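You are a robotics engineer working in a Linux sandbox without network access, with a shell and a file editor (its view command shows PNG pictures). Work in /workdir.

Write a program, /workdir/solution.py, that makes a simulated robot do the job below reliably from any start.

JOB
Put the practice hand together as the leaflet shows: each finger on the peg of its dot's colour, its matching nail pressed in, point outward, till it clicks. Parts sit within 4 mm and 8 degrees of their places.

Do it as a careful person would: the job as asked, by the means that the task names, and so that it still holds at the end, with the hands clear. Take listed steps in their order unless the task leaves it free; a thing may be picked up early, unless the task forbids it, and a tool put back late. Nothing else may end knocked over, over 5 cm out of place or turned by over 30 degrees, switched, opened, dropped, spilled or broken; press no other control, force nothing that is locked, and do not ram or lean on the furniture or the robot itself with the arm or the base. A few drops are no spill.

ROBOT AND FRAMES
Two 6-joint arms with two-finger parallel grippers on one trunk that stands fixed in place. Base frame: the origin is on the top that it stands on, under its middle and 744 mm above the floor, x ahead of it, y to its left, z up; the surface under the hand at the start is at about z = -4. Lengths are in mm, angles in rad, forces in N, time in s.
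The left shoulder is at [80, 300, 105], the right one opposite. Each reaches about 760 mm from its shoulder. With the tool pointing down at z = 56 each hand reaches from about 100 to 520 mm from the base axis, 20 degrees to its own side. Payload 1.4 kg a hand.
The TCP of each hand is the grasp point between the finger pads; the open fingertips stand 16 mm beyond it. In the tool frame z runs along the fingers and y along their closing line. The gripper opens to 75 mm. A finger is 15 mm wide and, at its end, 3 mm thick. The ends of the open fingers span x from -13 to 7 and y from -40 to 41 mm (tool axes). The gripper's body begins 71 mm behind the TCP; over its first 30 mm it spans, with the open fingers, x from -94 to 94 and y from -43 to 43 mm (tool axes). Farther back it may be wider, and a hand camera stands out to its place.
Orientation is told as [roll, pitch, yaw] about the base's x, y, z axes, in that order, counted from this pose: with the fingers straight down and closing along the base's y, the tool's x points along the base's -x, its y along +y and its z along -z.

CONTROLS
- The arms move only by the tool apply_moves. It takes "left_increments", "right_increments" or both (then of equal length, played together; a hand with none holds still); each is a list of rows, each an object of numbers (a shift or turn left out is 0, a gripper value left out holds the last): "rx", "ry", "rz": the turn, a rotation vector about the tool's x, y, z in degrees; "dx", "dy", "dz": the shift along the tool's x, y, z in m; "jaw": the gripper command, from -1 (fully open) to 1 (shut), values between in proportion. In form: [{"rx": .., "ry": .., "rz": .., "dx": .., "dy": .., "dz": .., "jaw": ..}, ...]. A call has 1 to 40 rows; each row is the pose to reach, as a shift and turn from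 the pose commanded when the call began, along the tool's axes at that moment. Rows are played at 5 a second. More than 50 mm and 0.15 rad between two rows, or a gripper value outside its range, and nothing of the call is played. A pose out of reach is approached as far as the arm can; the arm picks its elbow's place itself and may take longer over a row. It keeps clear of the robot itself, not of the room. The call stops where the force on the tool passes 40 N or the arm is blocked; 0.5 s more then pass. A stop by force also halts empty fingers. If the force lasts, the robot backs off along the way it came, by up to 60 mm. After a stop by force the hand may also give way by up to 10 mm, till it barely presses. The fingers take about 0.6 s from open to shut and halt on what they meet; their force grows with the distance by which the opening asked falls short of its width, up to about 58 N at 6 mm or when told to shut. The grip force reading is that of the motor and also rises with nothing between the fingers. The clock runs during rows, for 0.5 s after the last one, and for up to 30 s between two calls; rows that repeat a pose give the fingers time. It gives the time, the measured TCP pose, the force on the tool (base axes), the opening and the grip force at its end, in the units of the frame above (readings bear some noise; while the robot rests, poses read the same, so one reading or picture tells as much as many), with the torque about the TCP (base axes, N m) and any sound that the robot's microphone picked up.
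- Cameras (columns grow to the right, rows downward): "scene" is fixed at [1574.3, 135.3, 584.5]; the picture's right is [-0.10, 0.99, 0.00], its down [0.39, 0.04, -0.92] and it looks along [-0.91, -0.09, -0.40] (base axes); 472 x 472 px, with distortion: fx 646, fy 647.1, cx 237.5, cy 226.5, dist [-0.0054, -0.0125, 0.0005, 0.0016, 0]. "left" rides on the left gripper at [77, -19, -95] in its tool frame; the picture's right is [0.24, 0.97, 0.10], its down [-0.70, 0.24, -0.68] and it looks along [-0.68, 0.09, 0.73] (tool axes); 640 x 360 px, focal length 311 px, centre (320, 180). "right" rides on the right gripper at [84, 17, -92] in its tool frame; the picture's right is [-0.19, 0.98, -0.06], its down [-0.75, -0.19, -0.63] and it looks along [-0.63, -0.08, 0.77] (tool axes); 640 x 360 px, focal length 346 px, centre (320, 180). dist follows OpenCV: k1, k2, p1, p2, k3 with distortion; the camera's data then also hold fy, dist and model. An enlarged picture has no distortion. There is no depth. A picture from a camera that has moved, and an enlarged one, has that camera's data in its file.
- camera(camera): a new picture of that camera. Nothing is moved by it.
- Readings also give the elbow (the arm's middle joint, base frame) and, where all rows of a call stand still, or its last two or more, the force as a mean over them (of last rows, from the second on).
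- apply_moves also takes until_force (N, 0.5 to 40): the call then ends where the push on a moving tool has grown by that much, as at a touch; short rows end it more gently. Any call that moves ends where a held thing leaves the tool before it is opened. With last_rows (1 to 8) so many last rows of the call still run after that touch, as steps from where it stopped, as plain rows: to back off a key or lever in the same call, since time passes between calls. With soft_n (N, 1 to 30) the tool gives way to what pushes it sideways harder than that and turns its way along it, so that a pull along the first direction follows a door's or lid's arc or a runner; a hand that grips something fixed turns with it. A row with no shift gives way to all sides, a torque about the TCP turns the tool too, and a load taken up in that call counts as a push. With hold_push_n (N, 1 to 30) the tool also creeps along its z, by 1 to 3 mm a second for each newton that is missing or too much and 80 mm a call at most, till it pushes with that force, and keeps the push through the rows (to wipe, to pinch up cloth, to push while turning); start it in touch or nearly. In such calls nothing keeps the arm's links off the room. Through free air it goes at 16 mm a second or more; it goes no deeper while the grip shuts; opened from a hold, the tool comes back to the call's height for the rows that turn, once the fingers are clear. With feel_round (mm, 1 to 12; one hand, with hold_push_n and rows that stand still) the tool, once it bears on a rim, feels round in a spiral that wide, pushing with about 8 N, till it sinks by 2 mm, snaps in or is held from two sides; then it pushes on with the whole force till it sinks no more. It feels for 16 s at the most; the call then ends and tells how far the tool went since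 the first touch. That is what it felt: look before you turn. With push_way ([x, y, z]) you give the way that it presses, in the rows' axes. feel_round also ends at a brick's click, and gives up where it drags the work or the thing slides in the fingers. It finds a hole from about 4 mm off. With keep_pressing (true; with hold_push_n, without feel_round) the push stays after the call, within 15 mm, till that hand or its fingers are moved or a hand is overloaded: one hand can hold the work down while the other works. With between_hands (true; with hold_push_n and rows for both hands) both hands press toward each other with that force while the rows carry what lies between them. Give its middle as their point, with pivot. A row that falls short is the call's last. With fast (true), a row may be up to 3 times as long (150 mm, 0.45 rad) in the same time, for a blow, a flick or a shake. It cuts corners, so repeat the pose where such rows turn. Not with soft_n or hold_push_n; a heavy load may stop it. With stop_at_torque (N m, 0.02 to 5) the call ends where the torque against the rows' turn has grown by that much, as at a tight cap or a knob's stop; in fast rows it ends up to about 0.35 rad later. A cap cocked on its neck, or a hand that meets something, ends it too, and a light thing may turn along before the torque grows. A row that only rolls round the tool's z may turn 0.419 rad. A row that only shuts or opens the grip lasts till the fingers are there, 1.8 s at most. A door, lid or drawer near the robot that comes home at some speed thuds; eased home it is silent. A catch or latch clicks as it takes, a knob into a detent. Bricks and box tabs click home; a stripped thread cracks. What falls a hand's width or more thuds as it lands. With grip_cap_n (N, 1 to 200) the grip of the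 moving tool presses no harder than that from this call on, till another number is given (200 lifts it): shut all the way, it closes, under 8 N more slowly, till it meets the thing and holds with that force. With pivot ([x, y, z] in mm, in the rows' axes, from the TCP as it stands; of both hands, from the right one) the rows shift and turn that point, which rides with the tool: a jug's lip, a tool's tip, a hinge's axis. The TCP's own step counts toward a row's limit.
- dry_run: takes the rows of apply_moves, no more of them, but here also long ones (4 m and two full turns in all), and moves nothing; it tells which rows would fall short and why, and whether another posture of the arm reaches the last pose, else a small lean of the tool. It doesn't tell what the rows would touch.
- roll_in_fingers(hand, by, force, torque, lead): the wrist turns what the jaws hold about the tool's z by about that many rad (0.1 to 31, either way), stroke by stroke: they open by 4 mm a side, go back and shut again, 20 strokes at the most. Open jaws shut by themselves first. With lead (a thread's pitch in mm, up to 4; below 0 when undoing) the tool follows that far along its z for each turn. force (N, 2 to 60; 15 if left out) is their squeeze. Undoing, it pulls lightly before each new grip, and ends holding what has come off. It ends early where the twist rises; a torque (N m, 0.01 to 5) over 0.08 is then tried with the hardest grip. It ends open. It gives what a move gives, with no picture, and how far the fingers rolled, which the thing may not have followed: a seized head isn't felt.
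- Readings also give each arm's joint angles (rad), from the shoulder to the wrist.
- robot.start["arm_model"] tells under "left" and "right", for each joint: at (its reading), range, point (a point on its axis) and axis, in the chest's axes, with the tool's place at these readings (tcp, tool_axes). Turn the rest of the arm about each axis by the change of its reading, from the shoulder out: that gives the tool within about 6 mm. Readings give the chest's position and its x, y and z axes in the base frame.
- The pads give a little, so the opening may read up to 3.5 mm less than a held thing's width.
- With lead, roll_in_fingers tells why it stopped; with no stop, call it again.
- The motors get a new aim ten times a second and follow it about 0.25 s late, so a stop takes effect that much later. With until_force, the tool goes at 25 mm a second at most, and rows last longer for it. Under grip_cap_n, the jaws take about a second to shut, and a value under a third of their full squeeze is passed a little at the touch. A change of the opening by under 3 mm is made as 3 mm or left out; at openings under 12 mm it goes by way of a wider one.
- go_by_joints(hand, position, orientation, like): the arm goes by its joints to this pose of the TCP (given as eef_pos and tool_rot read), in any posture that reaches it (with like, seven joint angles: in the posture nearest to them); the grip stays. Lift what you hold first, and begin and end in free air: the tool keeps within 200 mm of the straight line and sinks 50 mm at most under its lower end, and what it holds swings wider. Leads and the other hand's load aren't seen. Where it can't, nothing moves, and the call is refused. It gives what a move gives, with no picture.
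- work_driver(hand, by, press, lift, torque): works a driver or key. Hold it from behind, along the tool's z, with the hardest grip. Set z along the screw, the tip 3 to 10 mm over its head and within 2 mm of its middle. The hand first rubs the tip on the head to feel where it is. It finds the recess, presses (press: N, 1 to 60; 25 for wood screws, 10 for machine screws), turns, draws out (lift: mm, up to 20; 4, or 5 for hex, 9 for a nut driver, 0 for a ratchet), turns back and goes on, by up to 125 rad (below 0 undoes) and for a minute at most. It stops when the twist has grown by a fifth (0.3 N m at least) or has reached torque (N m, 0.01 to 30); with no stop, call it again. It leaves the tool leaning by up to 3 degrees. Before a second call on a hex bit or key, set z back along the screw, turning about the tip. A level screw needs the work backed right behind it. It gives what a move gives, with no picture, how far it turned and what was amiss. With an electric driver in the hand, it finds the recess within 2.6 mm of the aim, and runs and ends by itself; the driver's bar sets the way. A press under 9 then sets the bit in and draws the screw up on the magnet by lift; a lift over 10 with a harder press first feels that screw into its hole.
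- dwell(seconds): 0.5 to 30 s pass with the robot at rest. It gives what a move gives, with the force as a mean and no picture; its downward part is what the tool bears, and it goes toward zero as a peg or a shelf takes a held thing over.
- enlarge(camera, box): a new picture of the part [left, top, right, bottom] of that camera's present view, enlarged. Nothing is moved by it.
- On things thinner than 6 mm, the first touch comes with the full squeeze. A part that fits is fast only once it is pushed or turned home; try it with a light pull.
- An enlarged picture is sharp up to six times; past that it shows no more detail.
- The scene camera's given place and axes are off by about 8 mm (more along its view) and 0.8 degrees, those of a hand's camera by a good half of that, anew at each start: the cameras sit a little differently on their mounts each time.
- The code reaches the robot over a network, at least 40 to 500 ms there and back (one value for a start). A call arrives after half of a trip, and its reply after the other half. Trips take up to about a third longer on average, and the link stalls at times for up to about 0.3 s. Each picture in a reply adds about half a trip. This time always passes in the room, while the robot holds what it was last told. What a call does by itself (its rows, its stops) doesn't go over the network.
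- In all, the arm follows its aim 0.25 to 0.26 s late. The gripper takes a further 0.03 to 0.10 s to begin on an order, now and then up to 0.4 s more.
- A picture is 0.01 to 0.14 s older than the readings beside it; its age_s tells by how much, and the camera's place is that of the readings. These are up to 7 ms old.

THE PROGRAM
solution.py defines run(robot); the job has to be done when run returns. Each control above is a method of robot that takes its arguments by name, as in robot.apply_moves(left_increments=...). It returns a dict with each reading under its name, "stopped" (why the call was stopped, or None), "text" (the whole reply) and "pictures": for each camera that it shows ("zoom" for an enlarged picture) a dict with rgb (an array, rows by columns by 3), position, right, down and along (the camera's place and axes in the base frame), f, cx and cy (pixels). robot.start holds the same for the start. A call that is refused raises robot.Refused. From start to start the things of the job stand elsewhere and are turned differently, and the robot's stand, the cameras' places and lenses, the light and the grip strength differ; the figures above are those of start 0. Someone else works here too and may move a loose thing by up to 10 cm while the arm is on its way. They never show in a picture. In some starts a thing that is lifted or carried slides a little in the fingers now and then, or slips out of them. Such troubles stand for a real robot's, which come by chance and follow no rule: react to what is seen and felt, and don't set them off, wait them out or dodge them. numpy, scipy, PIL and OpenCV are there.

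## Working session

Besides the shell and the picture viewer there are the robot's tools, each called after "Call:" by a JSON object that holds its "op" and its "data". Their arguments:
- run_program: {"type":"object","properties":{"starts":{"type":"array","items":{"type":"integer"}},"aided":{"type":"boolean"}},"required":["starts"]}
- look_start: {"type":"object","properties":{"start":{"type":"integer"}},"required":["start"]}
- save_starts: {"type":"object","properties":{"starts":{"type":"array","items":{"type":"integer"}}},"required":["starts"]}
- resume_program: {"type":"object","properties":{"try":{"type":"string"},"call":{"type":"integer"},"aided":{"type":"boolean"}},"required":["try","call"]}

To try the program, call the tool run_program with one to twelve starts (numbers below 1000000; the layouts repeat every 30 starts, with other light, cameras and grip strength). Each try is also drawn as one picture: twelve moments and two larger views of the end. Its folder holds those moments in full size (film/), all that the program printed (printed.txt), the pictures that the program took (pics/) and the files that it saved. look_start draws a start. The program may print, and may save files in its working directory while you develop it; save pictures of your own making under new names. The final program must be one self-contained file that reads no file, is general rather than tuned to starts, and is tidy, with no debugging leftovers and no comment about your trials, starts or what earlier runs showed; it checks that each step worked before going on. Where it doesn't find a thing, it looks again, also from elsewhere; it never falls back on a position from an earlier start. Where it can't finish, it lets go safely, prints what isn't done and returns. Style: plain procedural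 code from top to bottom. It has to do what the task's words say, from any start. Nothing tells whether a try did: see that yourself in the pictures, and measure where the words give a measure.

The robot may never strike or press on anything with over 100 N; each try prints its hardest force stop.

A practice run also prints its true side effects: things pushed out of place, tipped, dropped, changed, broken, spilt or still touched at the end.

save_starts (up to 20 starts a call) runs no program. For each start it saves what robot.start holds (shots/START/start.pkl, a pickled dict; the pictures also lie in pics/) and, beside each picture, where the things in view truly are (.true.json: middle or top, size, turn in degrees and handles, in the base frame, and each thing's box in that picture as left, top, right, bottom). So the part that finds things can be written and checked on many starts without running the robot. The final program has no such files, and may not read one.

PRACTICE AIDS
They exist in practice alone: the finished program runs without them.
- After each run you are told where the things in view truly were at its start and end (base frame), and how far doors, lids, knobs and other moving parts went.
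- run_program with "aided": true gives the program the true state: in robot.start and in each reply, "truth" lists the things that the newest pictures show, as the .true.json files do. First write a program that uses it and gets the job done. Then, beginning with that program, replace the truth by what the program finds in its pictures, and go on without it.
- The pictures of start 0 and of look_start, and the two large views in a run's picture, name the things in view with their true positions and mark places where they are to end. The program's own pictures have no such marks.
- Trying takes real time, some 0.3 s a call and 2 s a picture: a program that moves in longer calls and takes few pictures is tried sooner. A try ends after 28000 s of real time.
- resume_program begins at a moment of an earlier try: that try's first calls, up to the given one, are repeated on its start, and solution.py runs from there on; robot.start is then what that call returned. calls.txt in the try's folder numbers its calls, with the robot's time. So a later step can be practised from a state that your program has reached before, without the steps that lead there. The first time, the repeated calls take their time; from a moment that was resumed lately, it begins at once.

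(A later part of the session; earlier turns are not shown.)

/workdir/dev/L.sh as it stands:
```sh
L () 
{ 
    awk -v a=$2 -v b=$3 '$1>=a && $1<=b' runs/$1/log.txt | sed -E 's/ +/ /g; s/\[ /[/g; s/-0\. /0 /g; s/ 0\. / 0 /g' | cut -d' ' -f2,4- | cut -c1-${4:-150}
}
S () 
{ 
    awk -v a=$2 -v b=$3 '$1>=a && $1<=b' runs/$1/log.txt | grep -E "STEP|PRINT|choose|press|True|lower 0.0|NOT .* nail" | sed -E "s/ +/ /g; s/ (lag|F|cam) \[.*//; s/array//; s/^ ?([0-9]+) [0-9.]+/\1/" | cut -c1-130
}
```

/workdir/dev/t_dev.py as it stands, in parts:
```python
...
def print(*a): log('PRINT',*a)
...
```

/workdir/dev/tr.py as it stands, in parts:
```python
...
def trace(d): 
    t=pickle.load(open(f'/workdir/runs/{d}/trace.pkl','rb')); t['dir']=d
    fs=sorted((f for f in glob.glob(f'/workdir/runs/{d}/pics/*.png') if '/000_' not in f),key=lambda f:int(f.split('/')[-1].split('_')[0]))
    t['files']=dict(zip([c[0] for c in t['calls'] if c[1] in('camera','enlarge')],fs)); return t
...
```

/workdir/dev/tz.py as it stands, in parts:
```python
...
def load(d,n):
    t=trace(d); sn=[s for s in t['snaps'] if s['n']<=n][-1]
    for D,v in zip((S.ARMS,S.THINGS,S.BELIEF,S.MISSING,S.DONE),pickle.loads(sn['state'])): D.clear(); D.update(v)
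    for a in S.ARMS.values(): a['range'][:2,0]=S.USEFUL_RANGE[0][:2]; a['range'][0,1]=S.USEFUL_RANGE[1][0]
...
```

```bash
cd /workdir && cat dev/tt.py; python3 - <<'E'
import pickle,numpy as np
t=pickle.load(open('/workdir/runs/035_start187/trace.pkl','rb'))
last={}
for n,_,_,r in t['calls']:
    for x in r.get('truth') or []:
        if x['name'] in('teal false nail','practice middle finger','blue false nail','practice ring finger'):
            k=x['name']; v=tuple(np.round(x['centre'],0))
            if n>330 and last.get(k)!=v: print(n,k,x)
            last[k]=v
E
. dev/L.sh; grep -n -E "SEATED|heard" runs/035_start187/log.txt | cut -c1-120
```

```text
# tt.py RUN from to "truth name": where it truly was
import pickle,sys
d,a,b,n=sys.argv[1:]; t=pickle.load(open(f'/workdir/runs/{d}/trace.pkl','rb')); p=None; o=[]
for c in t['calls']:
    for x in c[3].get('truth') or []:
        if x['name']==n and (k:=(*(round(v) for v in x['centre']),round(x['yaw'])))!=p and int(a)<=c[0]<=int(b): o.append('%d:%d,%d,%d/%d'%(c[0],*k)); p=k
print(' '.join(o))
345 teal false nail {'name': 'teal false nail', 'centre': [288.0, -151.0, 46.0], 'size': [16.0, 31.0, 10.0], 'yaw': -117.0, 'tilt': 0, 'foot_top_z': [41.0, 51.0]}
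345 blue false nail {'name': 'blue false nail', 'centre': [368.0, -246.0, 10.0], 'size': [15.0, 31.0, 10.0], 'yaw': -117.0, 'tilt': 0, 'foot_top_z': [5.0, 15.0]}
348 teal false nail {'name': 'teal false nail', 'centre': [406.0, 23.0, 58.0], 'size': [16.0, 31.0, 10.0], 'yaw': 92.0, 'tilt': 1, 'foot_top_z': [53.0, 63.0]}
353 teal false nail {'name': 'teal false nail', 'centre': [406.0, 22.0, 35.0], 'size': [16.0, 31.0, 10.0], 'yaw': 92.0, 'tilt': 1, 'foot_top_z': [30.0, 40.0]}
354 teal false nail {'name': 'teal false nail', 'centre': [406.0, 22.0, 29.0], 'size': [16.0, 31.0, 10.0], 'yaw': 92.0, 'tilt': 1, 'foot_top_z': [24.0, 34.0]}
357 teal false nail {'name': 'teal false nail', 'centre': [406.0, 22.0, 27.0], 'size': [16.0, 31.0, 10.0], 'yaw': 92.0, 'tilt': 1, 'foot_top_z': [22.0, 32.0]}
358 teal false nail {'name': 'teal false nail', 'centre': [406.0, 22.0, 24.0], 'size': [16.0, 31.0, 10.0], 'yaw': 92.0, 'tilt': 1, 'foot_top_z': [19.0, 29.0]}
359 practice middle finger {'name': 'practice middle finger', 'centre': [360.0, 20.0, 15.0], 'size': [19.0, 98.0, 21.0], 'yaw': 92.0, 'tilt': 0, 'foot_top_z': [4.0, 25.0]}
359 teal false nail {'name': 'teal false nail', 'centre': [406.0, 22.0, 23.0], 'size': [16.0, 31.0, 10.0], 'yaw': 92.0, 'tilt': 1, 'foot_top_z': [18.0, 28.0]}
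360 teal false nail {'name': 'teal false nail', 'centre': [407.0, 22.0, 22.0], 'size': [16.0, 31.0, 10.0], 'yaw': 92.0, 'tilt': 1, 'foot_top_z': [17.0, 27.0]}
361 teal false nail {'name': 'teal false nail', 'centre': [407.0, 22.0, 21.0], 'size': [16.0, 31.0, 10.0], 'yaw': 92.0, 'tilt': 1, 'foot_top_z': [16.0, 26.0]}
362 teal false nail {'name': 'teal false nail', 'centre': [407.0, 22.0, 20.0], 'size': [16.0, 31.0, 10.0], 'yaw': 92.0, 'tilt': 1, 'foot_top_z': [15.0, 25.0]}
363 teal false nail {'name': 'teal false nail', 'centre': [407.0, 22.0, 18.0], 'size': [16.0, 31.0, 10.0], 'yaw': 92.0, 'tilt': 1, 'foot_top_z': [13.0, 23.0]}
367 teal false nail {'name': 'teal false nail', 'centre': [407.0, 20.0, 18.0], 'size': [16.0, 31.0, 10.0], 'yaw': 90.0, 'tilt': 0, 'foot_top_z': [13.0, 23.0]}
385 blue false nail {'name': 'blue false nail', 'centre': [366.0, -246.0, 44.0], 'size': [15.0, 31.0, 10.0], 'yaw': -117.0, 'tilt': 1, 'foot_top_z': [39.0, 49.0]}
388 blue false nail {'name': 'blue false nail', 'centre': [404.0, -106.0, 48.0], 'size': [15.0, 31.0, 10.0], 'yaw': 34.0, 'tilt': 7, 'foot_top_z': [41.0, 55.0]}
389 blue false nail {'name': 'blue false nail', 'centre': [392.0, -24.0, 54.0], 'size': [15.0, 31.0, 10.0], 'yaw': 75.0, 'tilt': 1, 'foot_top_z': [49.0, 60.0]}
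394 blue false nail {'name': 'blue false nail', 'centre': [391.0, -24.0, 39.0], 'size': [15.0, 31.0, 10.0], 'yaw': 75.0, 'tilt': 1, 'foot_top_z': [34.0, 45.0]}
395 blue false nail {'name': 'blue false nail', 'centre': [390.0, -24.0, 30.0], 'size': [15.0, 31.0, 10.0], 'yaw': 75.0, 'tilt': 1, 'foot_top_z': [25.0, 35.0]}
398 blue false nail {'name': 'blue false nail', 'centre': [391.0, -24.0, 27.0], 'size': [15.0, 31.0, 10.0], 'yaw': 76.0, 'tilt': 1, 'foot_top_z': [22.0, 32.0]}
399 blue false nail {'name': 'blue false nail', 'centre': [391.0, -25.0, 24.0], 'size': [15.0, 31.0, 10.0], 'yaw': 76.0, 'tilt': 1, 'foot_top_z': [19.0, 29.0]}
400 blue false nail {'name': 'blue false nail', 'centre': [391.0, -24.0, 23.0], 'size': [15.0, 31.0, 10.0], 'yaw': 76.0, 'tilt': 1, 'foot_top_z': [18.0, 28.0]}
402 blue false nail {'name': 'blue false nail', 'centre': [391.0, -24.0, 21.0], 'size': [15.0, 31.0, 10.0], 'yaw': 76.0, 'tilt': 1, 'foot_top_z': [16.0, 26.0]}
403 practice ring finger {'name': 'practice ring finger', 'centre': [349.0, -15.0, 15.0], 'size': [19.0, 90.0, 21.0], 'yaw': 74.0, 'tilt': 0, 'foot_top_z': [4.0, 25.0]}
403 blue false nail {'name': 'blue false nail', 'centre': [390.0, -25.0, 53.0], 'size': [15.0, 31.0, 10.0], 'yaw': 76.0, 'tilt': 1, 'foot_top_z': [48.0, 58.0]}
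409 blue false nail {'name': 'blue false nail', 'centre': [389.0, -25.0, 37.0], 'size': [15.0, 31.0, 10.0], 'yaw': 75.0, 'tilt': 1, 'foot_top_z': [32.0, 42.0]}
410 blue false nail {'name': 'blue false nail', 'centre': [389.0, -25.0, 31.0], 'size': [15.0, 31.0, 10.0], 'yaw': 75.0, 'tilt': 1, 'foot_top_z': [26.0, 36.0]}
412 blue false nail {'name': 'blue false nail', 'centre': [389.0, -25.0, 30.0], 'size': [15.0, 31.0, 10.0], 'yaw': 75.0, 'tilt': 1, 'foot_top_z': [25.0, 35.0]}
413 blue false nail {'name': 'blue false nail', 'centre': [389.0, -26.0, 26.0], 'size': [15.0, 31.0, 10.0], 'yaw': 74.0, 'tilt': 1, 'foot_top_z': [21.0, 32.0]}
414 blue false nail {'name': 'blue false nail', 'centre': [390.0, -26.0, 24.0], 'size': [15.0, 31.0, 10.0], 'yaw': 74.0, 'tilt': 1, 'foot_top_z': [19.0, 29.0]}
415 practice ring finger {'name': 'practice ring finger', 'centre': [349.0, -14.0, 15.0], 'size': [19.0, 90.0, 21.0], 'yaw': 74.0, 'tilt': 0, 'foot_top_z': [4.0, 25.0]}
415 blue false nail {'name': 'blue false nail', 'centre': [390.0, -26.0, 23.0], 'size': [15.0, 31.0, 10.0], 'yaw': 74.0, 'tilt': 1, 'foot_top_z': [18.0, 28.0]}
416 blue false nail {'name': 'blue false nail', 'centre': [390.0, -26.0, 22.0], 'size': [15.0, 31.0, 10.0], 'yaw': 74.0, 'tilt': 1, 'foot_top_z': [17.0, 27.0]}
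417 blue false nail {'name': 'blue false nail', 'centre': [391.0, -26.0, 22.0], 'size': [15.0, 31.0, 10.0], 'yaw': 74.0, 'tilt': 1, 'foot_top_z': [17.0, 27.0]}
419 practice ring finger {'name': 'practice ring finger', 'centre': [350.0, -15.0, 15.0], 'size': [19.0, 90.0, 21.0], 'yaw': 75.0, 'tilt': 0, 'foot_top_z': [4.0, 25.0]}
420 blue false nail {'name': 'blue false nail', 'centre': [391.0, -26.0, 21.0], 'size': [15.0, 31.0, 10.0], 'yaw': 74.0, 'tilt': 0, 'foot_top_z': [16.0, 26.0]}
421 blue false nail {'name': 'blue false nail', 'centre': [392.0, -26.0, 20.0], 'size': [15.0, 31.0, 10.0], 'yaw': 74.0, 'tilt': 0, 'foot_top_z': [15.0, 25.0]}
423 blue false nail {'name': 'blue false nail', 'centre': [391.0, -26.0, 16.0], 'size': [15.0, 31.0, 10.0], 'yaw': 74.0, 'tilt': 0, 'foot_top_z': [11.0, 21.0]}
426 practice ring finger {'name': 'practice ring finger', 'centre': [349.0, -16.0, 15.0], 'size': [19.0, 90.0, 21.0], 'yaw': 73.0, 'tilt': 0, 'foot_top_z': [4.0, 25.0]}
426 blue false nail {'name': 'blue false nail', 'centre': [390.0, -28.0, 16.0], 'size': [15.0, 31.0, 10.0], 'yaw': 73.0, 'tilt': 0, 'foot_top_z': [12.0, 21.0]}
84: 165  154.0 SEATED teal finger [-0.1  0.7  0.1 -0.4  1.1  0. ] 0
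102: 202  189.4 SEATED blue finger [ 0.   0.6  0.2 -0.3  0.7 -0. ] 0
120: 240  225.7 SEATED yellow finger [ 0.1  0.6  0.2 -0.3  0.9  0.1] 0
138: 278  261.6 SEATED purple finger [ 0.2  0.5  0.1 -0.1  0.5 -0.3] 0
156: 317  298.9 SEATED red finger [ 0.3  0.3  0.8 -0.2  0.2  0.2] 0
182: 364  354.0 TEXT ['heard: snap'] None
186: 371  364.5 SEATED teal nail [ 0.  -0.5  1.3  0.1 -0.2 -0.1] 1
211: 423  416.6 TEXT ['heard: snap'] None
215: 430  428.2 SEATED blue nail [ 0.1 -0.3  0.6  0.2 -0.1 -0.3] 2
242: 493  500.6 TEXT ['heard: snap'] None
246: 499  508.7 SEATED yellow nail [ 0.3  0.1  0.4 -0.2 -0.1 -0.4] 3
263: 535  551.8 TEXT ['heard: snap'] None
267: 541  560.6 SEATED purple nail [ 0.1 -0.   0.7  0.2 -0.1 -0.4] 4
294: 606  635.4 TEXT ['heard: snap'] None
298: 612  643.1 SEATED red nail [ 0.1 -0.1  0.5  0.3 -0.1 -0.1] 5
```

View /workdir/runs/035_start187/film.png

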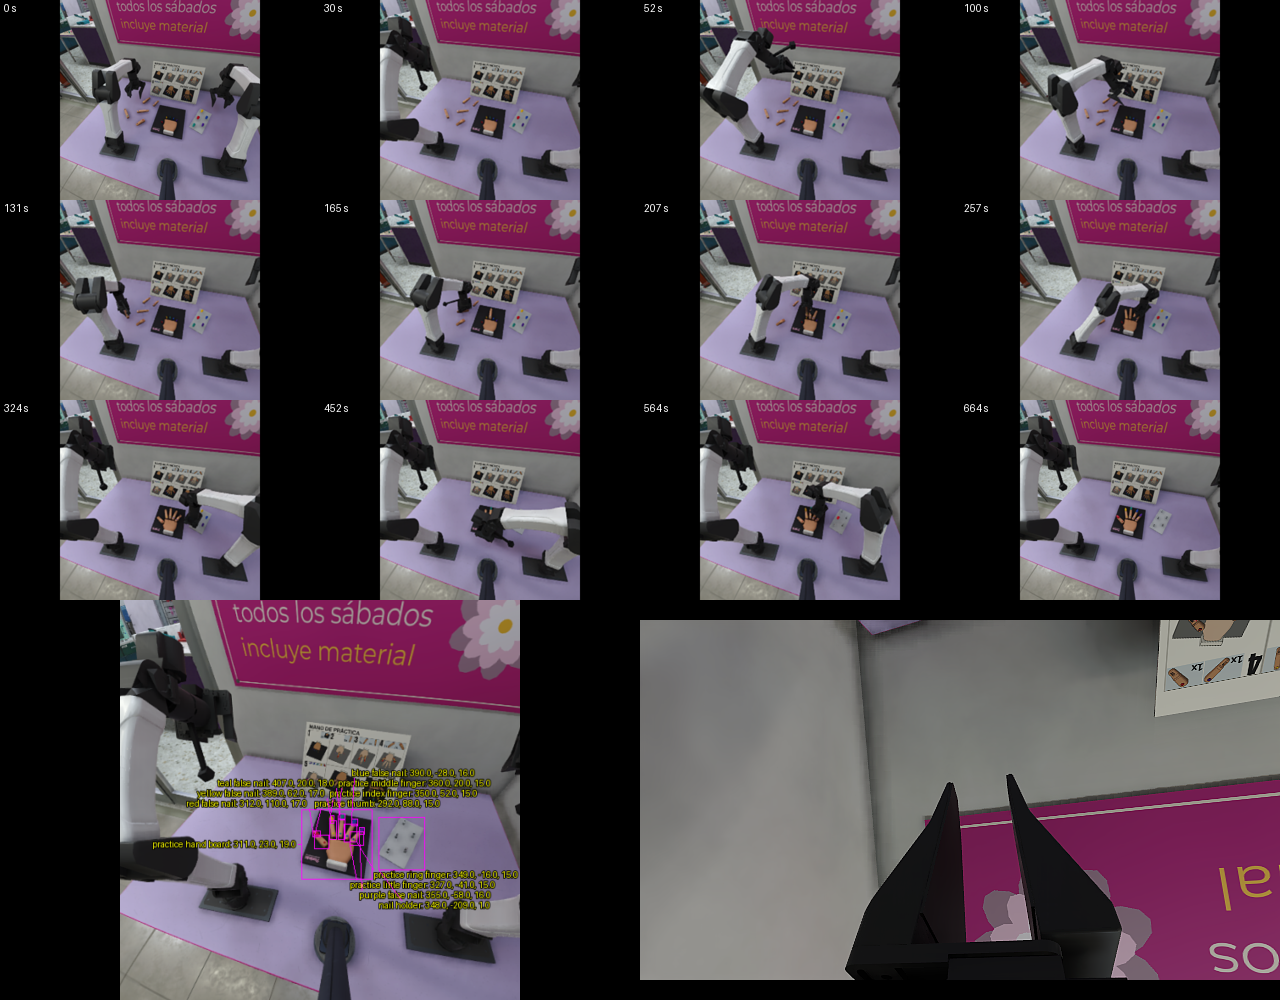

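```bash
cd /workdir && cp -r dev/core dev/core_v9 && cat dev/core/10_base.py dev/core/20_shapes.py dev/core/30_arm.py
```

```text
"""Put the practice hand together: five fingers on their pegs, then five nails into the tips.

The hand cameras find the things by their colours and measure them by their outlines. One Kalman
filter holds where the things lie, how large they are and how far the arms' readings are off, so
the arms are steered in true places. The world frame is the base frame with z = 0 on the table.
"""
import functools
import itertools
import re

import cv2
import numpy as np
from scipy.spatial import ConvexHull
from scipy.spatial.distance import cdist
from scipy.spatial.transform import Rotation

HANDS = ('left', 'right')
COLOURS = ('teal', 'blue', 'yellow', 'purple', 'red')  # in the order of the leaflet's steps
UP = np.array([0.0, 0.0, 1.0])
DOWN = np.diag([-1.0, 1.0, -1.0, 1.0])  # the tool pointing straight down

ARMS = {}  # hand -> its geometry, its last command and its last readings
THINGS = {}  # name -> what carries it, its pose on that, and its shape
BELIEF = {}  # the filter: mean 'x', covariance 'cov', and each unknown's 'slot' in them
MISSING = {}  # the things that have to be looked for, and how often that was done in vain
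DONE = set()  # the parts that sit in their seats
TRIED = []  # the poses that the hands have gone for with the present part
SOUNDS = []  # what has been heard
CHANCE = np.random.default_rng(0)


# ---------------------------------------------------------------- geometry

def pose(rotation, position):
    T = np.eye(4)
    T[:3, :3], T[:3, 3] = rotation, position
    return T


def twist(d):
    """The pose given by a shift and a rotation vector."""
    return pose(cv2.Rodrigues(np.array(d[3:], float))[0], d[:3])


def untwist(T):
    return np.r_[T[:3, 3], Rotation.from_matrix(T[:3, :3]).as_rotvec()]


def how_far(A, B):
    """The distance and the angle between two poses."""
    return np.linalg.norm(untwist(np.linalg.solve(A, B)).reshape(2, 3), axis=1)


def at(x=0.0, y=0.0, z=0.0, yaw=0.0):
    return twist([x, y, z, 0, 0, yaw])


def turn(axis, angle):
    return twist(np.eye(6)[3 + axis] * angle)


def scaled(factor):
    return np.diag([factor, factor, factor, 1.0])


def rigid(T):
    """The pose without its scale."""
    return T @ scaled(1 / np.linalg.norm(T[:3, 0]))


def moved(T, points):
    return np.asarray(points, float) @ T[:3, :3].T + T[:3, 3]


def heading(T):
    return np.arctan2(-T[0, 1], T[1, 1])


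def unit(v):
    return v / np.linalg.norm(v)


def other_hand(hand):
    return HANDS[hand == HANDS[0]]
# ---------------------------------------------------------------- the kit's shapes, at size 1
# A finger's origin is the mouth of its socket, a nail's the end of its tab; both point along -y.

PAINT = {'table': (170, 145, 185), 'black': (45, 45, 48), 'jaw': (40, 40, 42),
         'skin': (210, 150, 110), 'slot': (80, 41, 27), 'grey': (185, 185, 185),
         'dim': (125, 122, 122), 'white': (220, 215, 210), 'red': (190, 25, 30), 'yellow': (220, 175, 25),
         'teal': (25, 150, 135), 'blue': (35, 70, 190), 'purple': (95, 35, 160)}
PAINTS = list(PAINT)
FINGER = {'teal': (95.5, 9.82, 51.1), 'blue': (88.5, 9.39, 47.6), 'yellow': (83.5, 9.6, 45.1),
          'purple': (69.5, 8.54, 37.8), 'red': (65.5, 11.22, 35.7)}  # length, half width, knuckle
NAIL = {'teal': 7.5, 'blue': 7.16, 'yellow': 7.35, 'purple': 6.51, 'red': 8.56}  # half width
PEG = {'teal': (-2.13, -11.95, 5), 'blue': (-26.66, -8.91, -9), 'yellow': (22.37, -6.74, 19),
       'purple': (-50.27, -0.57, -25), 'red': (44.26, 36.66, 52)}  # x, y, degrees on the board
PLATE_TOP, PEG_HEIGHT, STAND_FLOOR = 12.0, 11.05, 13.3
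SOCKET_FROM_ROOT, SLOT_FROM_TIP, NAIL_BED, TAB_LENGTH = 12.6, 10.5, 12.0, 5.0
FINGER_TOP = 20.9
FINGER_SECTION = [(.452, 0), (.787, .1), (.956, .248), (1, .555), (.943, .768), (.785, .902), (.427, 1)]
NAIL_SECTION = [(.666, 0), (.958, .222), (1, .592), (.937, .774), (.666, .941), (.235, 1)]
NAIL_RINGS = [(8, .52, 5.18, 7.98), (6.3, .839, 5, 8.68), (2.3, 1, 5, 9.08), (-7.7, 1, 5, 9.1),
              (-14.75, .823, 4.9, 8.56), (-19.8, .522, 5.08, 7.75), (-21.8, .252, 5.34, 7.07)]
PALM = [(-44.5, 14.6, 14.8), (-55.2, 21.2, 18.5), (-56.2, 48.8, 18.6), (-40.4, 101.4, 16.8),
        (8.1, 99.8, 15.2), (28.6, 67.3, 21.6), (26.4, 14.7, 15.2), (-48.3, 14.6, 25.5),
        (-55.9, 21.7, 27.6), (-56.4, 38, 31.1), (-54.8, 61.4, 33.4), (-47.5, 78.6, 37.2),
        (-40.1, 101.4, 36), (11.3, 102.6, 36.4), (26.5, 67.5, 37.3), (28.1, 40.1, 31.9),
        (26.8, 20, 30.4), (30.3, 14.7, 26.1), (-12.8, 14.7, 30.8), (-44.5, 18.6, 33.7),
        (17.5, 17.4, 32.8), (-11.7, 22.9, 36.7), (-48.3, 49.1, 39.4), (14.6, 50.2, 39.9),
        (-12, 60, 44.3), (-31.8, 102.2, 46.2), (1.2, 99.5, 47.9)]
STEP_PANEL = np.array([(-174, 200), (-105, 190), (-125, 134), (-196, 146)])
PANELS = [('black', [(80, 16), (172, 16), (172, 105), (80, 105)]), ('black', STEP_PANEL),
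          ('black', [(-58.6, 109), (38.4, 95.5), (9.4, 17), (-89.6, 36)])]  # x, z on the leaflet's face
PANELS += [('dim', STEP_PANEL + shift) for shift in ((100, 0), (201, 0), (302, 0), (-5, -113))]
# Cuts through a jaw: z; back x, front x and y of its inner face; the same of its outer face.
JAW = [(16.3, -5, 3.7, .56, -5, 5.64, 2.19), (14.72, -5.7, 6.01, -.06, -6, 6.11, 3),
       (-11.77, -29.11, 11, .75, -25, 6.18, 7.68), (-26.96, -42.97, 8.2, 1.9, -36, 6.52, 13.7),
       (-53.87, -67.89, 10.77, 3.43, -55, 6.27, 25.18), (-66, -78, -20, 4.8, -75, -1.6, 29.8)]
JAW_TIP = 16.3


def solid(corners, paint, trust=0.0, lead=0.0):
    """A convex piece. Its outline weighs `trust` in a fit; it shows through `lead` mm of cover."""
    corners = np.asarray(corners, float)
    faces = np.unique(ConvexHull(corners).equations.round(5), axis=0)
    return dict(corners=corners, faces=faces, paint=PAINTS.index(paint), trust=trust, lead=lead)


def block(*levels):
    """The corners of stacked rectangles, each given as half width, half length and height."""
    return np.array([(i * x, j * y, z) for x, y, z in levels for i in (-1, 1) for j in (-1, 1)])


def rounded_block(x, y, low, high, radius):
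    ways = np.array([unit(np.array(w)) for w in itertools.product((0, 1), repeat=3) if any(w)])
    corner = np.array([x, y, (high - low) / 2]) - radius + radius * ways
    return np.vstack([corner * s for s in itertools.product((-1, 1), repeat=3)]) + [0, 0, (low + high) / 2]


def rings(section, half_width, rows):
    """Cuts through a part, each given as y, share of the width, and lowest and highest z."""
    x, t = np.vstack([section, np.array(section) * [-1, 1]]).T
    return [np.c_[x * share * half_width, x * 0 + y, low + t * (high - low)] for y, share, low, high in rows]


def seat_of(name):
    """The thing that takes this finger or nail, and the part's pose on it."""
    colour, kind = name.split()
    if kind == 'finger':
        x, y, degrees = PEG[colour]
        return 'board', at(x, y, PLATE_TOP, np.radians(degrees))
    y = SOCKET_FROM_ROOT + SLOT_FROM_TIP - FINGER[colour][0]
    return colour + ' finger', at(0, y, NAIL_BED - TAB_LENGTH)


def on_leaflet(x, z):
    return np.array([x, z * np.tan(np.pi / 6) - 99, z])


def finger_shape(colour):
    length, half_width, knuckle = FINGER[colour]
    rows = [(0, .732, 2.12, 16.88), (3.53, .944, 0, 19.72), (11.54, 1, 0, 20.73), (26.13, .943, 0, 18.91),
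            (knuckle - 4.94, .915, 0, 18), (knuckle, .963, 0, 18.6), (knuckle + 4.25, .886, 0, 17),
            (length - 21.3, .867, 0, 15.45), (length - 18.9, .847, 0, 12.05), (length - 5, .81, 0, 12.05),
            (length - 1.5, .64, 1.07, 11.08), (length, .378, 3.08, 9.06)]
    cuts = rings(FINGER_SECTION, half_width, [(SOCKET_FROM_ROOT - r[0],) + r[1:] for r in rows])
    a = np.arange(20) * np.pi / 10
    dot = [(4.18 * np.cos(t), SOCKET_FROM_ROOT - 11.5 + 4.18 * np.sin(t), z)
           for t in a for z in (FINGER_TOP - .63, FINGER_TOP)]
    slot = block((2.34, 4.84, 11.08), (2.34, 4.84, 11.1)) + [0, seat_of(colour + ' nail')[1][1, 3], 0]
    pieces = [solid(np.vstack(pair), 'skin', .6) for pair in zip(cuts, cuts[1:])]
    pieces += [solid(dot, colour, 1, 2), solid(slot, 'slot', .6, 3)]
    rough = [np.vstack([cuts[k][[0, 2, 4, 6, 7, 9, 11, 13]] for k in part]) for part in ((0, 2, 7), (8, 9, 11))]
    return pieces, [solid(corners, 'skin') for corners in rough]


def shape_of(name):
    """A thing's pieces as the cameras see them, and as the arms keep clear of them."""
    colour, kind = name.split()[0], name.split()[-1]
    if kind == 'finger':
        return finger_shape(colour)
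    if kind == 'nail':
        pieces = [solid(np.vstack(rings(NAIL_SECTION, NAIL[colour], NAIL_RINGS)), colour, 1),
                  solid(block((1.4, 3.9, 0), (2, 4.5, 1.2), (2, 4.5, TAB_LENGTH)), 'white', .5)]
        rough = rings([(1, 0), (1, 1)], NAIL[colour], NAIL_RINGS[::2])
        return pieces, [solid(np.vstack(rough), colour), pieces[1]]
    if kind == 'board':
        peg = block((3.04, 8.04, 0), (3.04, 8.04, 9), (1.86, 6.86, PEG_HEIGHT))
        pegs = [solid(moved(seat_of(c + ' finger')[1], peg), c, 1) for c in COLOURS]
        palm = solid(PALM, 'skin', .1)
        pieces = [solid(rounded_block(103, 115, 2.1, PLATE_TOP, 2.85), 'black', .4),
                  solid(rounded_block(32.2, 7.1, PLATE_TOP, 52.1, 5.7) + [-14.1, 106.2, 0], 'white', .1)]
        rough = [solid(block((103, 115, 0), (103, 115, PLATE_TOP)), 'black'),
                 solid(block((32, 7, 0), (32, 7, 52)) + [-14, 106, 0], 'white')]
        return pieces + pegs + [palm], rough + pegs + [palm]
    if kind == 'holder':
        plate = solid(rounded_block(45, 97.5, 0, 5.1, 1.3), 'grey', .3)
        return [plate], [solid(block((45, 97.5, 0), (45, 97.5, 5), (40, 84, 23)), 'grey')]
    tent = np.array([(x, y, z) for x in (-210, 210) for y, z in ((-99, 0), (54, 265), (96, 0))])
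    panels = [solid([on_leaflet(x, z) - (0, d, 0) for x, z in corners for d in (0, .1)], paint, .1, 2)
              for paint, corners in PANELS]
    return [solid(tent, 'white', .05)] + panels, [solid(tent * [1.04, 1.08, 1.05], 'white')]


def jaw_cuts(opening):
    """The corners of the cuts through both jaws, in the tool frame: jaw, cut, corner, xyz."""
    cuts = np.array([[(a, y, z), (b, y, z), (c, w, z), (d, w, z)] for z, a, b, y, c, d, w in JAW])
    cuts = cuts + [0, opening / 2, 0]
    return np.array([cuts, cuts * [1, -1, 1]])


@functools.lru_cache(8)
def jaw_shape(opening):
    return [solid(np.vstack(pair), 'jaw', 1.0 if pair[1][0, 2] > -60 else 0.0)
            for jaw in jaw_cuts(opening) for pair in zip(jaw, jaw[1:])]


# ---------------------------------------------------------------- the arms
# A posture is: azimuth, shoulder (from upright), elbow, wrist pitch, wrist side, roll.

USEFUL_RANGE = [-2.3, -0.58, 0.2, -2, -1.4, -3], [2.3, 2, 3, 2, 1.4, 3]  # elbow bent, hand over the table


def read_tool(reply, hand):
    rotation = Rotation.from_euler('xyz', reply[hand + '_tool_rot']).as_matrix()
    return pose(rotation, reply[hand + '_eef_pos']) @ DOWN


def describe_arm(start, hand):
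    model = start['arm_model'][hand]
    lift = np.array([0, 0, start['chest position'][2]])
    point, axis = np.array(model['point']) + lift, np.array(model['axis'])
    tool = pose(np.array(model['tool_axes']).T, np.array(model['tcp']) + lift)
    wrist = point[6] + axis[6] * ((point[5] - point[6]) @ axis[6])
    arm = dict(foot=np.r_[point[0, :2], point[1, 2]], out=np.linalg.norm(point[1, :2] - point[0, :2]),
               lengths=np.linalg.norm([point[3] - point[1], point[4] - point[3], wrist - point[4]], axis=1),
               wrist=moved(np.linalg.inv(tool), wrist))
    used = [0, 1, 3, 4, 5, 6]
    sense = np.sign([axis[0, 2], 1, 1, 1, axis[5] @ np.cross(wrist - point[4], axis[4]), -axis[6] @ tool[:3, 2]])
    room = np.array(model['range'])[used] - np.array(model['at'])[used, None]
    arm['range'] = np.clip(np.sort(posture(arm, tool)[:, None] + sense[:, None] * room).T, *USEFUL_RANGE).T
    picture = start['pictures'][hand]
    axes = Rotation.from_matrix(np.c_[picture['right'], picture['down'], picture['along']]).as_matrix()
    arm['mount'] = np.linalg.inv(read_tool(start, hand)) @ pose(axes, picture['position'])
    return dict(arm, lens=lens_of(picture))


def posture(arm, tool, stretch=False):
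    """The posture in which the arm reads this tool pose. If it is too far: None, or the arm stretched."""
    wrist = moved(tool, arm['wrist']) - arm['foot']
    azimuth = np.arctan2(wrist[1], wrist[0])
    flat = at(yaw=-azimuth)[:3, :3]
    (r, _, z), (x, _, along) = flat @ wrist, (flat @ tool[:3, :3]).T
    upper, fore, neck = arm['lengths']
    side, slope = np.arcsin(np.clip(along[1], -1, 1)), np.pi - np.arctan2(along[0], -along[2])
    r, z = r - arm['out'] - neck * np.sin(slope), z - neck * np.cos(slope)
    span = np.hypot(r, z)
    if stretch:
        span = np.clip(span, abs(upper - fore) + 0.01, upper + fore - 0.01)
    if not abs(upper - fore) < span < upper + fore:
        return None
    shoulder = np.arctan2(r, z) - np.arccos((upper ** 2 + span ** 2 - fore ** 2) / (2 * upper * span))
    elbow = np.pi - np.arccos((upper ** 2 + fore ** 2 - span ** 2) / (2 * upper * fore))
    x = x @ (turn(1, slope) @ turn(0, -side))[:3, :3]
    return np.array([azimuth, shoulder, elbow, slope - shoulder - elbow, side, np.arctan2(-x[1], x[0])])


def skeleton(arm, q):
    """The tool pose of a posture, and a point on each joint's axis with that axis."""
    T = at(*arm['foot'], q[0])
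    points, axes = [T[:3, 3]], [T[:3, 2]]
    T = T @ at(arm['out'])
    for angle, length in zip(q[1:4], arm['lengths']):
        points.append(T[:3, 3])
        axes.append(T[:3, 1])
        T = T @ twist([length * np.sin(angle), 0, length * np.cos(angle), 0, angle, 0])
    T = T @ turn(0, -q[4])
    tool = T @ at(yaw=-q[5]) @ at(*-arm['wrist'])
    return tool, np.array(points + [T[:3, 3]] * 2), np.array(axes + [-T[:3, 0], -T[:3, 2]])


def weight_torque(points, axes, place):
    """The torque on each joint, in N m, of one newton that pulls down at a place."""
    lever = place - points
    return (lever[:, 0] * axes[:, 1] - lever[:, 1] * axes[:, 0]) / 1000


def true_skeleton(hand, q, x=None):
    """Where the arm truly is when it reads this posture."""
    arm, error = ARMS[hand], unknowns(hand, x)
    tool, points, axes = skeleton(arm, q)
    loads = ((1, 10, (points[1] + points[2]) / 2), (2, 10, (points[2] + points[3]) / 2),
             (3, 4, points[4]), (5, 8, moved(tool, (-35, 0, -100))))
    torque = sum(n * weight_torque(points, axes, place) * (np.arange(6) <= joint) for joint, n, place in loads)
    tool, points, axes = skeleton(arm, q + error[JOINTS] + np.repeat(FLEX + error[SAG], 3) * torque)
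    stand = at(*arm['foot']) @ twist(error[BASE]) @ at(*-arm['foot'])
    return stand @ tool @ twist(error[WOBBLE]), moved(stand, points), axes


def outreach(arm, q):
    """How far the wrist is ahead of the arm's upright axis. Near or behind it, the arm would swing round."""
    return arm['out'] + arm['lengths'] @ np.sin(np.cumsum(q[1:4]))


def within_range(arm, q, spare):
    return q is not None and (q > arm['range'][:, 0] + spare).all() and (q < arm['range'][:, 1] - spare).all()


def reach(hand, tool, spare=0.04):
    """The posture that truly puts the tool at a pose, or None if the joints cannot take it."""
    arm, guess = ARMS[hand], tool
    if np.linalg.norm(moved(tool, arm['wrist']) - arm['foot']) > arm['out'] + arm['lengths'].sum() + 25:
        return None
    for _ in range(3):
        q = posture(arm, guess, stretch=True)
        if not within_range(arm, q, -0.25):
            return None
        guess = tool @ np.linalg.inv(true_skeleton(hand, q)[0]) @ guess
    q = posture(arm, guess)
    return q if within_range(arm, q, spare) else None


# ---------------------------------------------------------------- what is believed

# An arm's unknown errors: joint zeros, stand, sag, camera bracket, and what is left in one posture.
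JOINTS, BASE, SAG, LENS, WOBBLE = slice(0, 6), slice(6, 12), slice(12, 14), slice(14, 20), slice(20, 26)
FLEX = np.array([0.001, 0.014])  # rad per N m, of the large joints and of the wrist
WOBBLE_SPREAD = [.4, .4, .3, .002, .002, .0025]
ARM_SPREAD = ([.01, .012, .012, .045, .03, .04] + [10, 6, 8, .005, .017, .004] + [.0004, .003]
              + [4.5, 4.5, 6, .004, .004, .004] + WOBBLE_SPREAD)
PARTS = [colour + kind for kind in (' finger', ' nail') for colour in COLOURS]
NAMES = ['board', 'holder', 'leaflet'] + PARTS
SHAPES = {name: shape_of(name) for name in NAMES}


def begin_belief():
    spreads = {'left': ARM_SPREAD, 'right': ARM_SPREAD, 'size': [.05, .05], **{name: [0] * 6 for name in NAMES}}
    ends = np.cumsum([len(s) for s in spreads.values()])
    BELIEF['slot'] = {key: np.arange(end - len(s), end) for (key, s), end in zip(spreads.items(), ends)}
    BELIEF['x'] = np.zeros(ends[-1])
    BELIEF['cov'] = np.diag(np.concatenate(list(spreads.values())) ** 2)
    BELIEF.update(floor=TALLEST, table=[], unseen=np.ones(len(SPOTS)))
    for record in (THINGS, DONE, TRIED, SOUNDS):
        record.clear()
    MISSING.update(dict.fromkeys(NAMES, 0))


def unknowns(key, x=None):
    return (BELIEF['x'] if x is None else x)[BELIEF['slot'][key]]


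def size_of(name, x=None):
    """The kit has one size, the leaflet another."""
    return 1 + unknowns('size', x)[int(name == 'leaflet')]


def restart(slot, spread):
    BELIEF['x'][slot] = BELIEF['cov'][slot] = BELIEF['cov'][:, slot] = 0
    BELIEF['cov'][slot, slot] = np.square(spread)


def put(name, parent, local, spread):
    """Believe that a thing has this pose on the table (parent None), on a thing or in a hand."""
    THINGS[name] = dict(parent=parent, local=local)
    restart(BELIEF['slot'][name], 0)
    loosen(name, spread)


def loosen(name, spread):
    """Allow for shifts and turns of a thing: in the axes of the tool that holds it, or across, along and up."""
    slot, parent, local = BELIEF['slot'][name], THINGS[name]['parent'], THINGS[name]['local']
    axes = np.kron(np.eye(2), (local if parent in HANDS else at(yaw=-heading(local)) @ local)[:3, :3])
    BELIEF['cov'][np.ix_(slot, slot)] += axes.T * np.square(spread) @ axes


def local_pose(name, x=None):
    return THINGS[name]['local'] @ twist(unknowns(name, x))


def place_of(name, x=None):
    """The map from the shape of a hand or a thing to the world: its pose, with the kit's size."""
    if name in HANDS:
        return true_skeleton(name, ARMS[name]['q'], x)[0]
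    parent = THINGS[name]['parent']
    T = place_of(parent, x) @ local_pose(name, x) if parent else local_pose(name, x)
    return T if parent in NAMES else T @ scaled(size_of(name, x))


def carriers(name):
    """The thing itself and all that carries it."""
    return [name] + carriers(THINGS[name]['parent']) if name in THINGS else [name] if name else []


def riders(name):
    """The thing itself and all that it carries."""
    return [other for other in THINGS if name in carriers(other)]
```

```bash
cd /workdir && cat dev/core/40_outline.py
```

```text
# ---------------------------------------------------------------- measuring by outlines

def tones(rgb):
    """Two hues and a brightness, whose differences do not depend on the light."""
    r, g, b = np.moveaxis(np.log(np.asarray(rgb, np.float32) + 14), -1, 0)
    return np.stack([(r - b) * .707, (r + b - 2 * g) * .408, (r + g + b) * .2], -1)


TONE = tones(list(PAINT.values()))


def pixels(picture, points):
    """Where points of the camera's frame show in a picture."""
    return points[..., :2] / np.maximum(points[..., 2:], 1) * picture['f'] + picture['middle']


def rays(picture, uv):
    return np.c_[(uv - picture['middle']) / picture['f'], np.ones(len(uv))]


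def camera_pose(view, x=None):
    hand = view['hand']
    return place_of(hand, x) @ ARMS[hand]['mount'] @ twist(unknowns(hand, x)[LENS])


def in_camera(view, name, x=None):
    return np.linalg.solve(camera_pose(view, x), place_of(name, x))


def lens_of(picture):
    return dict(f=picture['f'], middle=np.array([picture['cx'], picture['cy']]) - 0.5,
                size=np.array(picture['rgb'].shape[1::-1]))


def develop(picture):
    return dict(lens_of(picture), rgb=picture['rgb'])


def take_view(robot, hand):
    restart(BELIEF['slot'][hand][WOBBLE], WOBBLE_SPREAD)
    picture = develop(listen(robot.camera(camera=hand))['pictures'][hand])
    return dict(hand=hand, pictures=[picture])


def enlarge(robot, view, middle, half_height):
    """Add to a view the enlarged picture around a pixel."""
    size = view['pictures'][0]['size']
    half = size / size[1] * np.clip(half_height, size[1] / 12, size[1] / 2)
    middle = np.clip(middle, half, size - half)
    box = [int(round(v)) for v in np.r_[middle - half, middle + half]]
    view['pictures'].append(develop(listen(robot.enlarge(camera=view['hand'], box=box))['pictures']['zoom']))


def enlarge_on(robot, view, points, border):
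    """Add to a view the enlarged picture that holds some places, with a border in mm."""
    picture, seen = view['pictures'][0], moved(np.linalg.inv(camera_pose(view)), points)
    uv = pixels(picture, seen)
    half = np.ptp(uv, axis=0) / 2 + border * picture['f'] / max(seen[:, 2].mean(), 50)
    enlarge(robot, view, (uv.min(0) + uv.max(0)) / 2, max(half[0] * 9 / 16, half[1]))


def pieces_shown(picture, bodies):
    """The pieces of bodies, each (pieces, pose in the camera), that lie in a picture's field."""
    shown = []
    for index, (pieces, T) in enumerate(bodies):
        back = np.linalg.inv(T)
        for piece in pieces:
            seen = moved(T, piece['corners'])
            uv = pixels(picture, seen)
            if seen[:, 2].max() > 15 and (uv.max(0) > 0).all() and (uv.min(0) < picture['size']).all():
                shown.append((index, piece, back, uv, seen[:, 2]))
    return shown


def first_hits(picture, uv, shown):
    """The paint, the owner and the depth of what each of these pixels shows."""
    way, depth = rays(picture, uv), np.full(len(uv), np.inf)
    paint, owner = np.zeros(len(uv), int), np.full(len(uv), -1)
    for index, piece, back, corners, _ in shown:
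        near = np.flatnonzero(((uv >= corners.min(0)) & (uv <= corners.max(0))).all(1))
        if len(near):
            slope = way[near] @ (piece['faces'][:, :3] @ back[:3, :3]).T + 1e-12
            cut = -(piece['faces'] @ back[:, 3]) / slope
            enter, leave = np.where(slope < 0, cut, 0).max(1), np.where(slope > 0, cut, np.inf).min(1)
            hit = (enter < leave) & (enter - piece['lead'] < depth[near])
            near = near[hit]
            depth[near], paint[near], owner[near] = enter[hit] - piece['lead'], piece['paint'], index
    return paint, owner, depth


def outline(picture, bodies, wanted):
    """Points along the visible outlines of the first `wanted` bodies, each (pieces, pose in the camera).

    A row holds: the point on its body, its pixel, the outward normal, the body, the trust, and
    the paints inside and outside.
    """
    shown, rows = pieces_shown(picture, bodies), [np.zeros((0, 10))]
    for index, piece, _, uv, depth in shown:
        if index >= wanted or piece['trust'] == 0:
            continue
        i = cv2.convexHull(uv.astype(np.float32), returnPoints=False)[:, 0]
        j = np.roll(i, -1)
        length = np.linalg.norm(uv[j] - uv[i], axis=1) * (np.minimum(depth[i], depth[j]) > 10)
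        begin = np.r_[0, np.cumsum(length)]
        step = np.clip(begin[-1] / 20, 2, 6)
        along = np.arange(step / 2, begin[-1], step)
        side = np.searchsorted(begin, along, side='right') - 1
        i, j, share = i[side], j[side], (along - begin[side]) / length[side]
        run = uv[j] - uv[i]
        deep = (share * depth[i] / (share * depth[i] + (1 - share) * depth[j]))[:, None]
        rows.append(np.c_[piece['corners'][i] * (1 - deep) + piece['corners'][j] * deep,
                          uv[i] + share[:, None] * run, run[:, ::-1] * [1, -1] / length[side, None],
                          np.tile([index, piece['trust'], piece['paint']], (len(i), 1))])
    rows = np.vstack(rows)
    rows = rows[((rows[:, 3:5] > 4) & (rows[:, 3:5] < picture['size'] - 5)).all(1)]
    probes = np.vstack([rows[:, 3:5] + k * rows[:, 5:7] for k in (-1.0, 0.3, 2.5)])
    paint, owner, _ = (a.reshape(3, -1) for a in first_hits(picture, probes, shown))
    keep = (owner[0] == rows[:, 7]) & (paint[0] == rows[:, 9]) & (paint[1] == paint[2])
    keep &= np.linalg.norm(TONE[paint[0]] - TONE[paint[2]], axis=1) > 0.12
    return np.c_[rows, paint[2]][keep]


def edges(soft, rows, span):
    """How far along its normal each outline point's edge shows, in pixels, and how clearly."""
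    steps, each = np.arange(-span - 4, span + 5), np.arange(len(rows))
    grid = (rows[:, None, 3:5] + steps[:, None] * rows[:, None, 5:7]).astype(np.float32)
    rgb = cv2.remap(soft, grid, None, cv2.INTER_LINEAR, borderMode=cv2.BORDER_REPLICATE)
    contrast = TONE[rows[:, 9].astype(int)] - TONE[rows[:, 10].astype(int)]
    full = np.linalg.norm(contrast, axis=1)
    level = np.einsum('nsk,nk->ns', tones(rgb), contrast / full[:, None] ** 2)
    level = (level[:, :-2] + level[:, 1:-1] + level[:, 2:]) / 3
    fall = level[:, 1:-5] - level[:, 5:-1]
    best = np.argmax(fall * (1 - 0.4 * (steps[4:-4] / span) ** 2), axis=1)
    near = rgb[each[:, None], best[:, None] + np.arange(9)]
    level = np.einsum('nsk,nk->ns', near, near[:, 1:3].mean(1) - near[:, 6:8].mean(1))
    slope = level[:, :-2] - level[:, 2:]
    peak = np.argmax(slope[:, 1:-1], axis=1) + 1
    a, b, c = slope[each, peak - 1], slope[each, peak], slope[each, peak + 1]
    offset = best - span + peak - 3 + np.clip(0.5 * (a - c) / np.minimum(a - 2 * b + c, -1e-6), -1, 1)
    strength = fall[each, best] * (best > 0) * (best < 2 * span)
    return offset, np.where(strength > np.minimum(0.2, 0.11 / full), np.minimum(2 * strength, 1), 0)


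def sensitivity(view, name):
    """The unknowns that move a thing in a camera's frame, and how each changes its pose there."""
    slot = np.sort(np.concatenate([BELIEF['slot'][key] for key in {view['hand'], 'size', *carriers(name)}]))
    nudged = BELIEF['x'] + 1e-5 * np.eye(len(BELIEF['x']))[slot]
    change = np.array([in_camera(view, name, x) for x in nudged]) - in_camera(view, name)
    return slot, change[:, :3].reshape(-1, 12).T / 1e-5


def scene_of(view, names, x=None):
    return [(jaw_shape(ARMS[name]['opening']) if name in HANDS else SHAPES[name][0], in_camera(view, name, x))
            for name in names]


def doubt_of(view, name):
    """How far, in mm, a thing may show from where it is expected in a view."""
    slot, link = sensitivity(view, name)
    corners = corners_of(name) if name in NAMES else np.zeros((1, 3))
    J = np.einsum('ijs,nj->nis', link.reshape(3, 4, -1)[:2], np.c_[corners, np.ones(len(corners))])
    return 1 + 2.5 * np.sqrt(((J @ BELIEF['cov'][np.ix_(slot, slot)]) * J).sum((1, 2)).mean())


def fit(view, names, doubt, guess=None):
    """Fit things to a view, from the belief or a guess that has them up to `doubt` mm off.

    Gives the new mean and covariance, and the share of each thing's outline that was found.
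    """
    start, cov = BELIEF['x'], BELIEF['cov']
    x, links = start if guess is None else guess, [sensitivity(view, name) for name in names]
    bodies = names + [other for other in [*HANDS, *THINGS] if other not in names]
    softs = [cv2.GaussianBlur(p['rgb'].astype(np.float32), (0, 0), 0.8) for p in view['pictures']]
    for width in [doubt] + [w for w in doubt * 0.62 ** np.arange(12) if w > 0.5] + [0.4, 0.4]:
        scene = scene_of(view, bodies, x)
        H, g, tally = np.zeros_like(cov), np.zeros_like(x), np.zeros((len(names), 2))
        for picture, soft in zip(view['pictures'], softs):
            found = outline(picture, scene, len(names))
            for index, (slot, link) in enumerate(links):
                rows = found[found[:, 7] == index]
                if not len(rows):
                    continue
                seen = moved(scene[index][1], rows[:, :3])
                zoom = picture['f'] / seen[:, 2]
                trust = rows[:, 8] * np.where((rows[:, 2] < 4.5) & (names[index] in NAMES), 0.5, 1)
                noise = np.hypot(0.5, 0.1 * zoom / trust)
                span = int(np.clip(np.median(np.maximum(width * zoom, 2.5 * noise)), 3, 90))
                offset, clear = edges(soft, rows, span)
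                weight = 0.1 * clear * trust / noise ** 2
                weight /= (1 + (offset / np.maximum(1.5 * noise, 0.5 * span * (width > 0.5))) ** 2) ** 2
                normal = rows[:, 5:7]
                slope = zoom[:, None] * np.c_[normal, -(normal * seen[:, :2]).sum(1) / seen[:, 2]]
                J = (slope[:, :, None] * np.c_[rows[:, :3], np.ones(len(rows))][:, None]).reshape(-1, 12) @ link
                H[np.ix_(slot, slot)] += J.T @ (J * weight[:, None])
                g[slot] += J.T @ (weight * offset)
                tally[index] += trust @ ((clear > 0) & (abs(offset) < 2.2 * noise)), trust.sum()
        gain = np.linalg.solve(np.eye(len(x)) + cov @ H, cov)
        x = start + gain @ (g + H @ (x - start))
    shares = {name: good / count for name, (good, count) in zip(names, tally) if count > 8}
    return x, (gain + gain.T) / 2, shares


def enough(name):
    """The share of its outline that has to show for a thing to count as seen."""
    return 0.45 if carriers(name)[-1] in HANDS else 0.7 if name in PARTS else 0.5


def measure(view, names, least=None):
    """Update the belief by those of the things that a view confirms, and give their names."""
    names = list(names)
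    while names:
        x, cov, shares = fit(view, names, min(max(doubt_of(view, name) for name in names), 25))
        unseen = [name for name in shares if shares[name] < (least or enough(name))]
        if not unseen:
            BELIEF.update(x=x, cov=cov)
            return list(shares)
        names.remove(min(unseen, key=shares.get))
    return []
```

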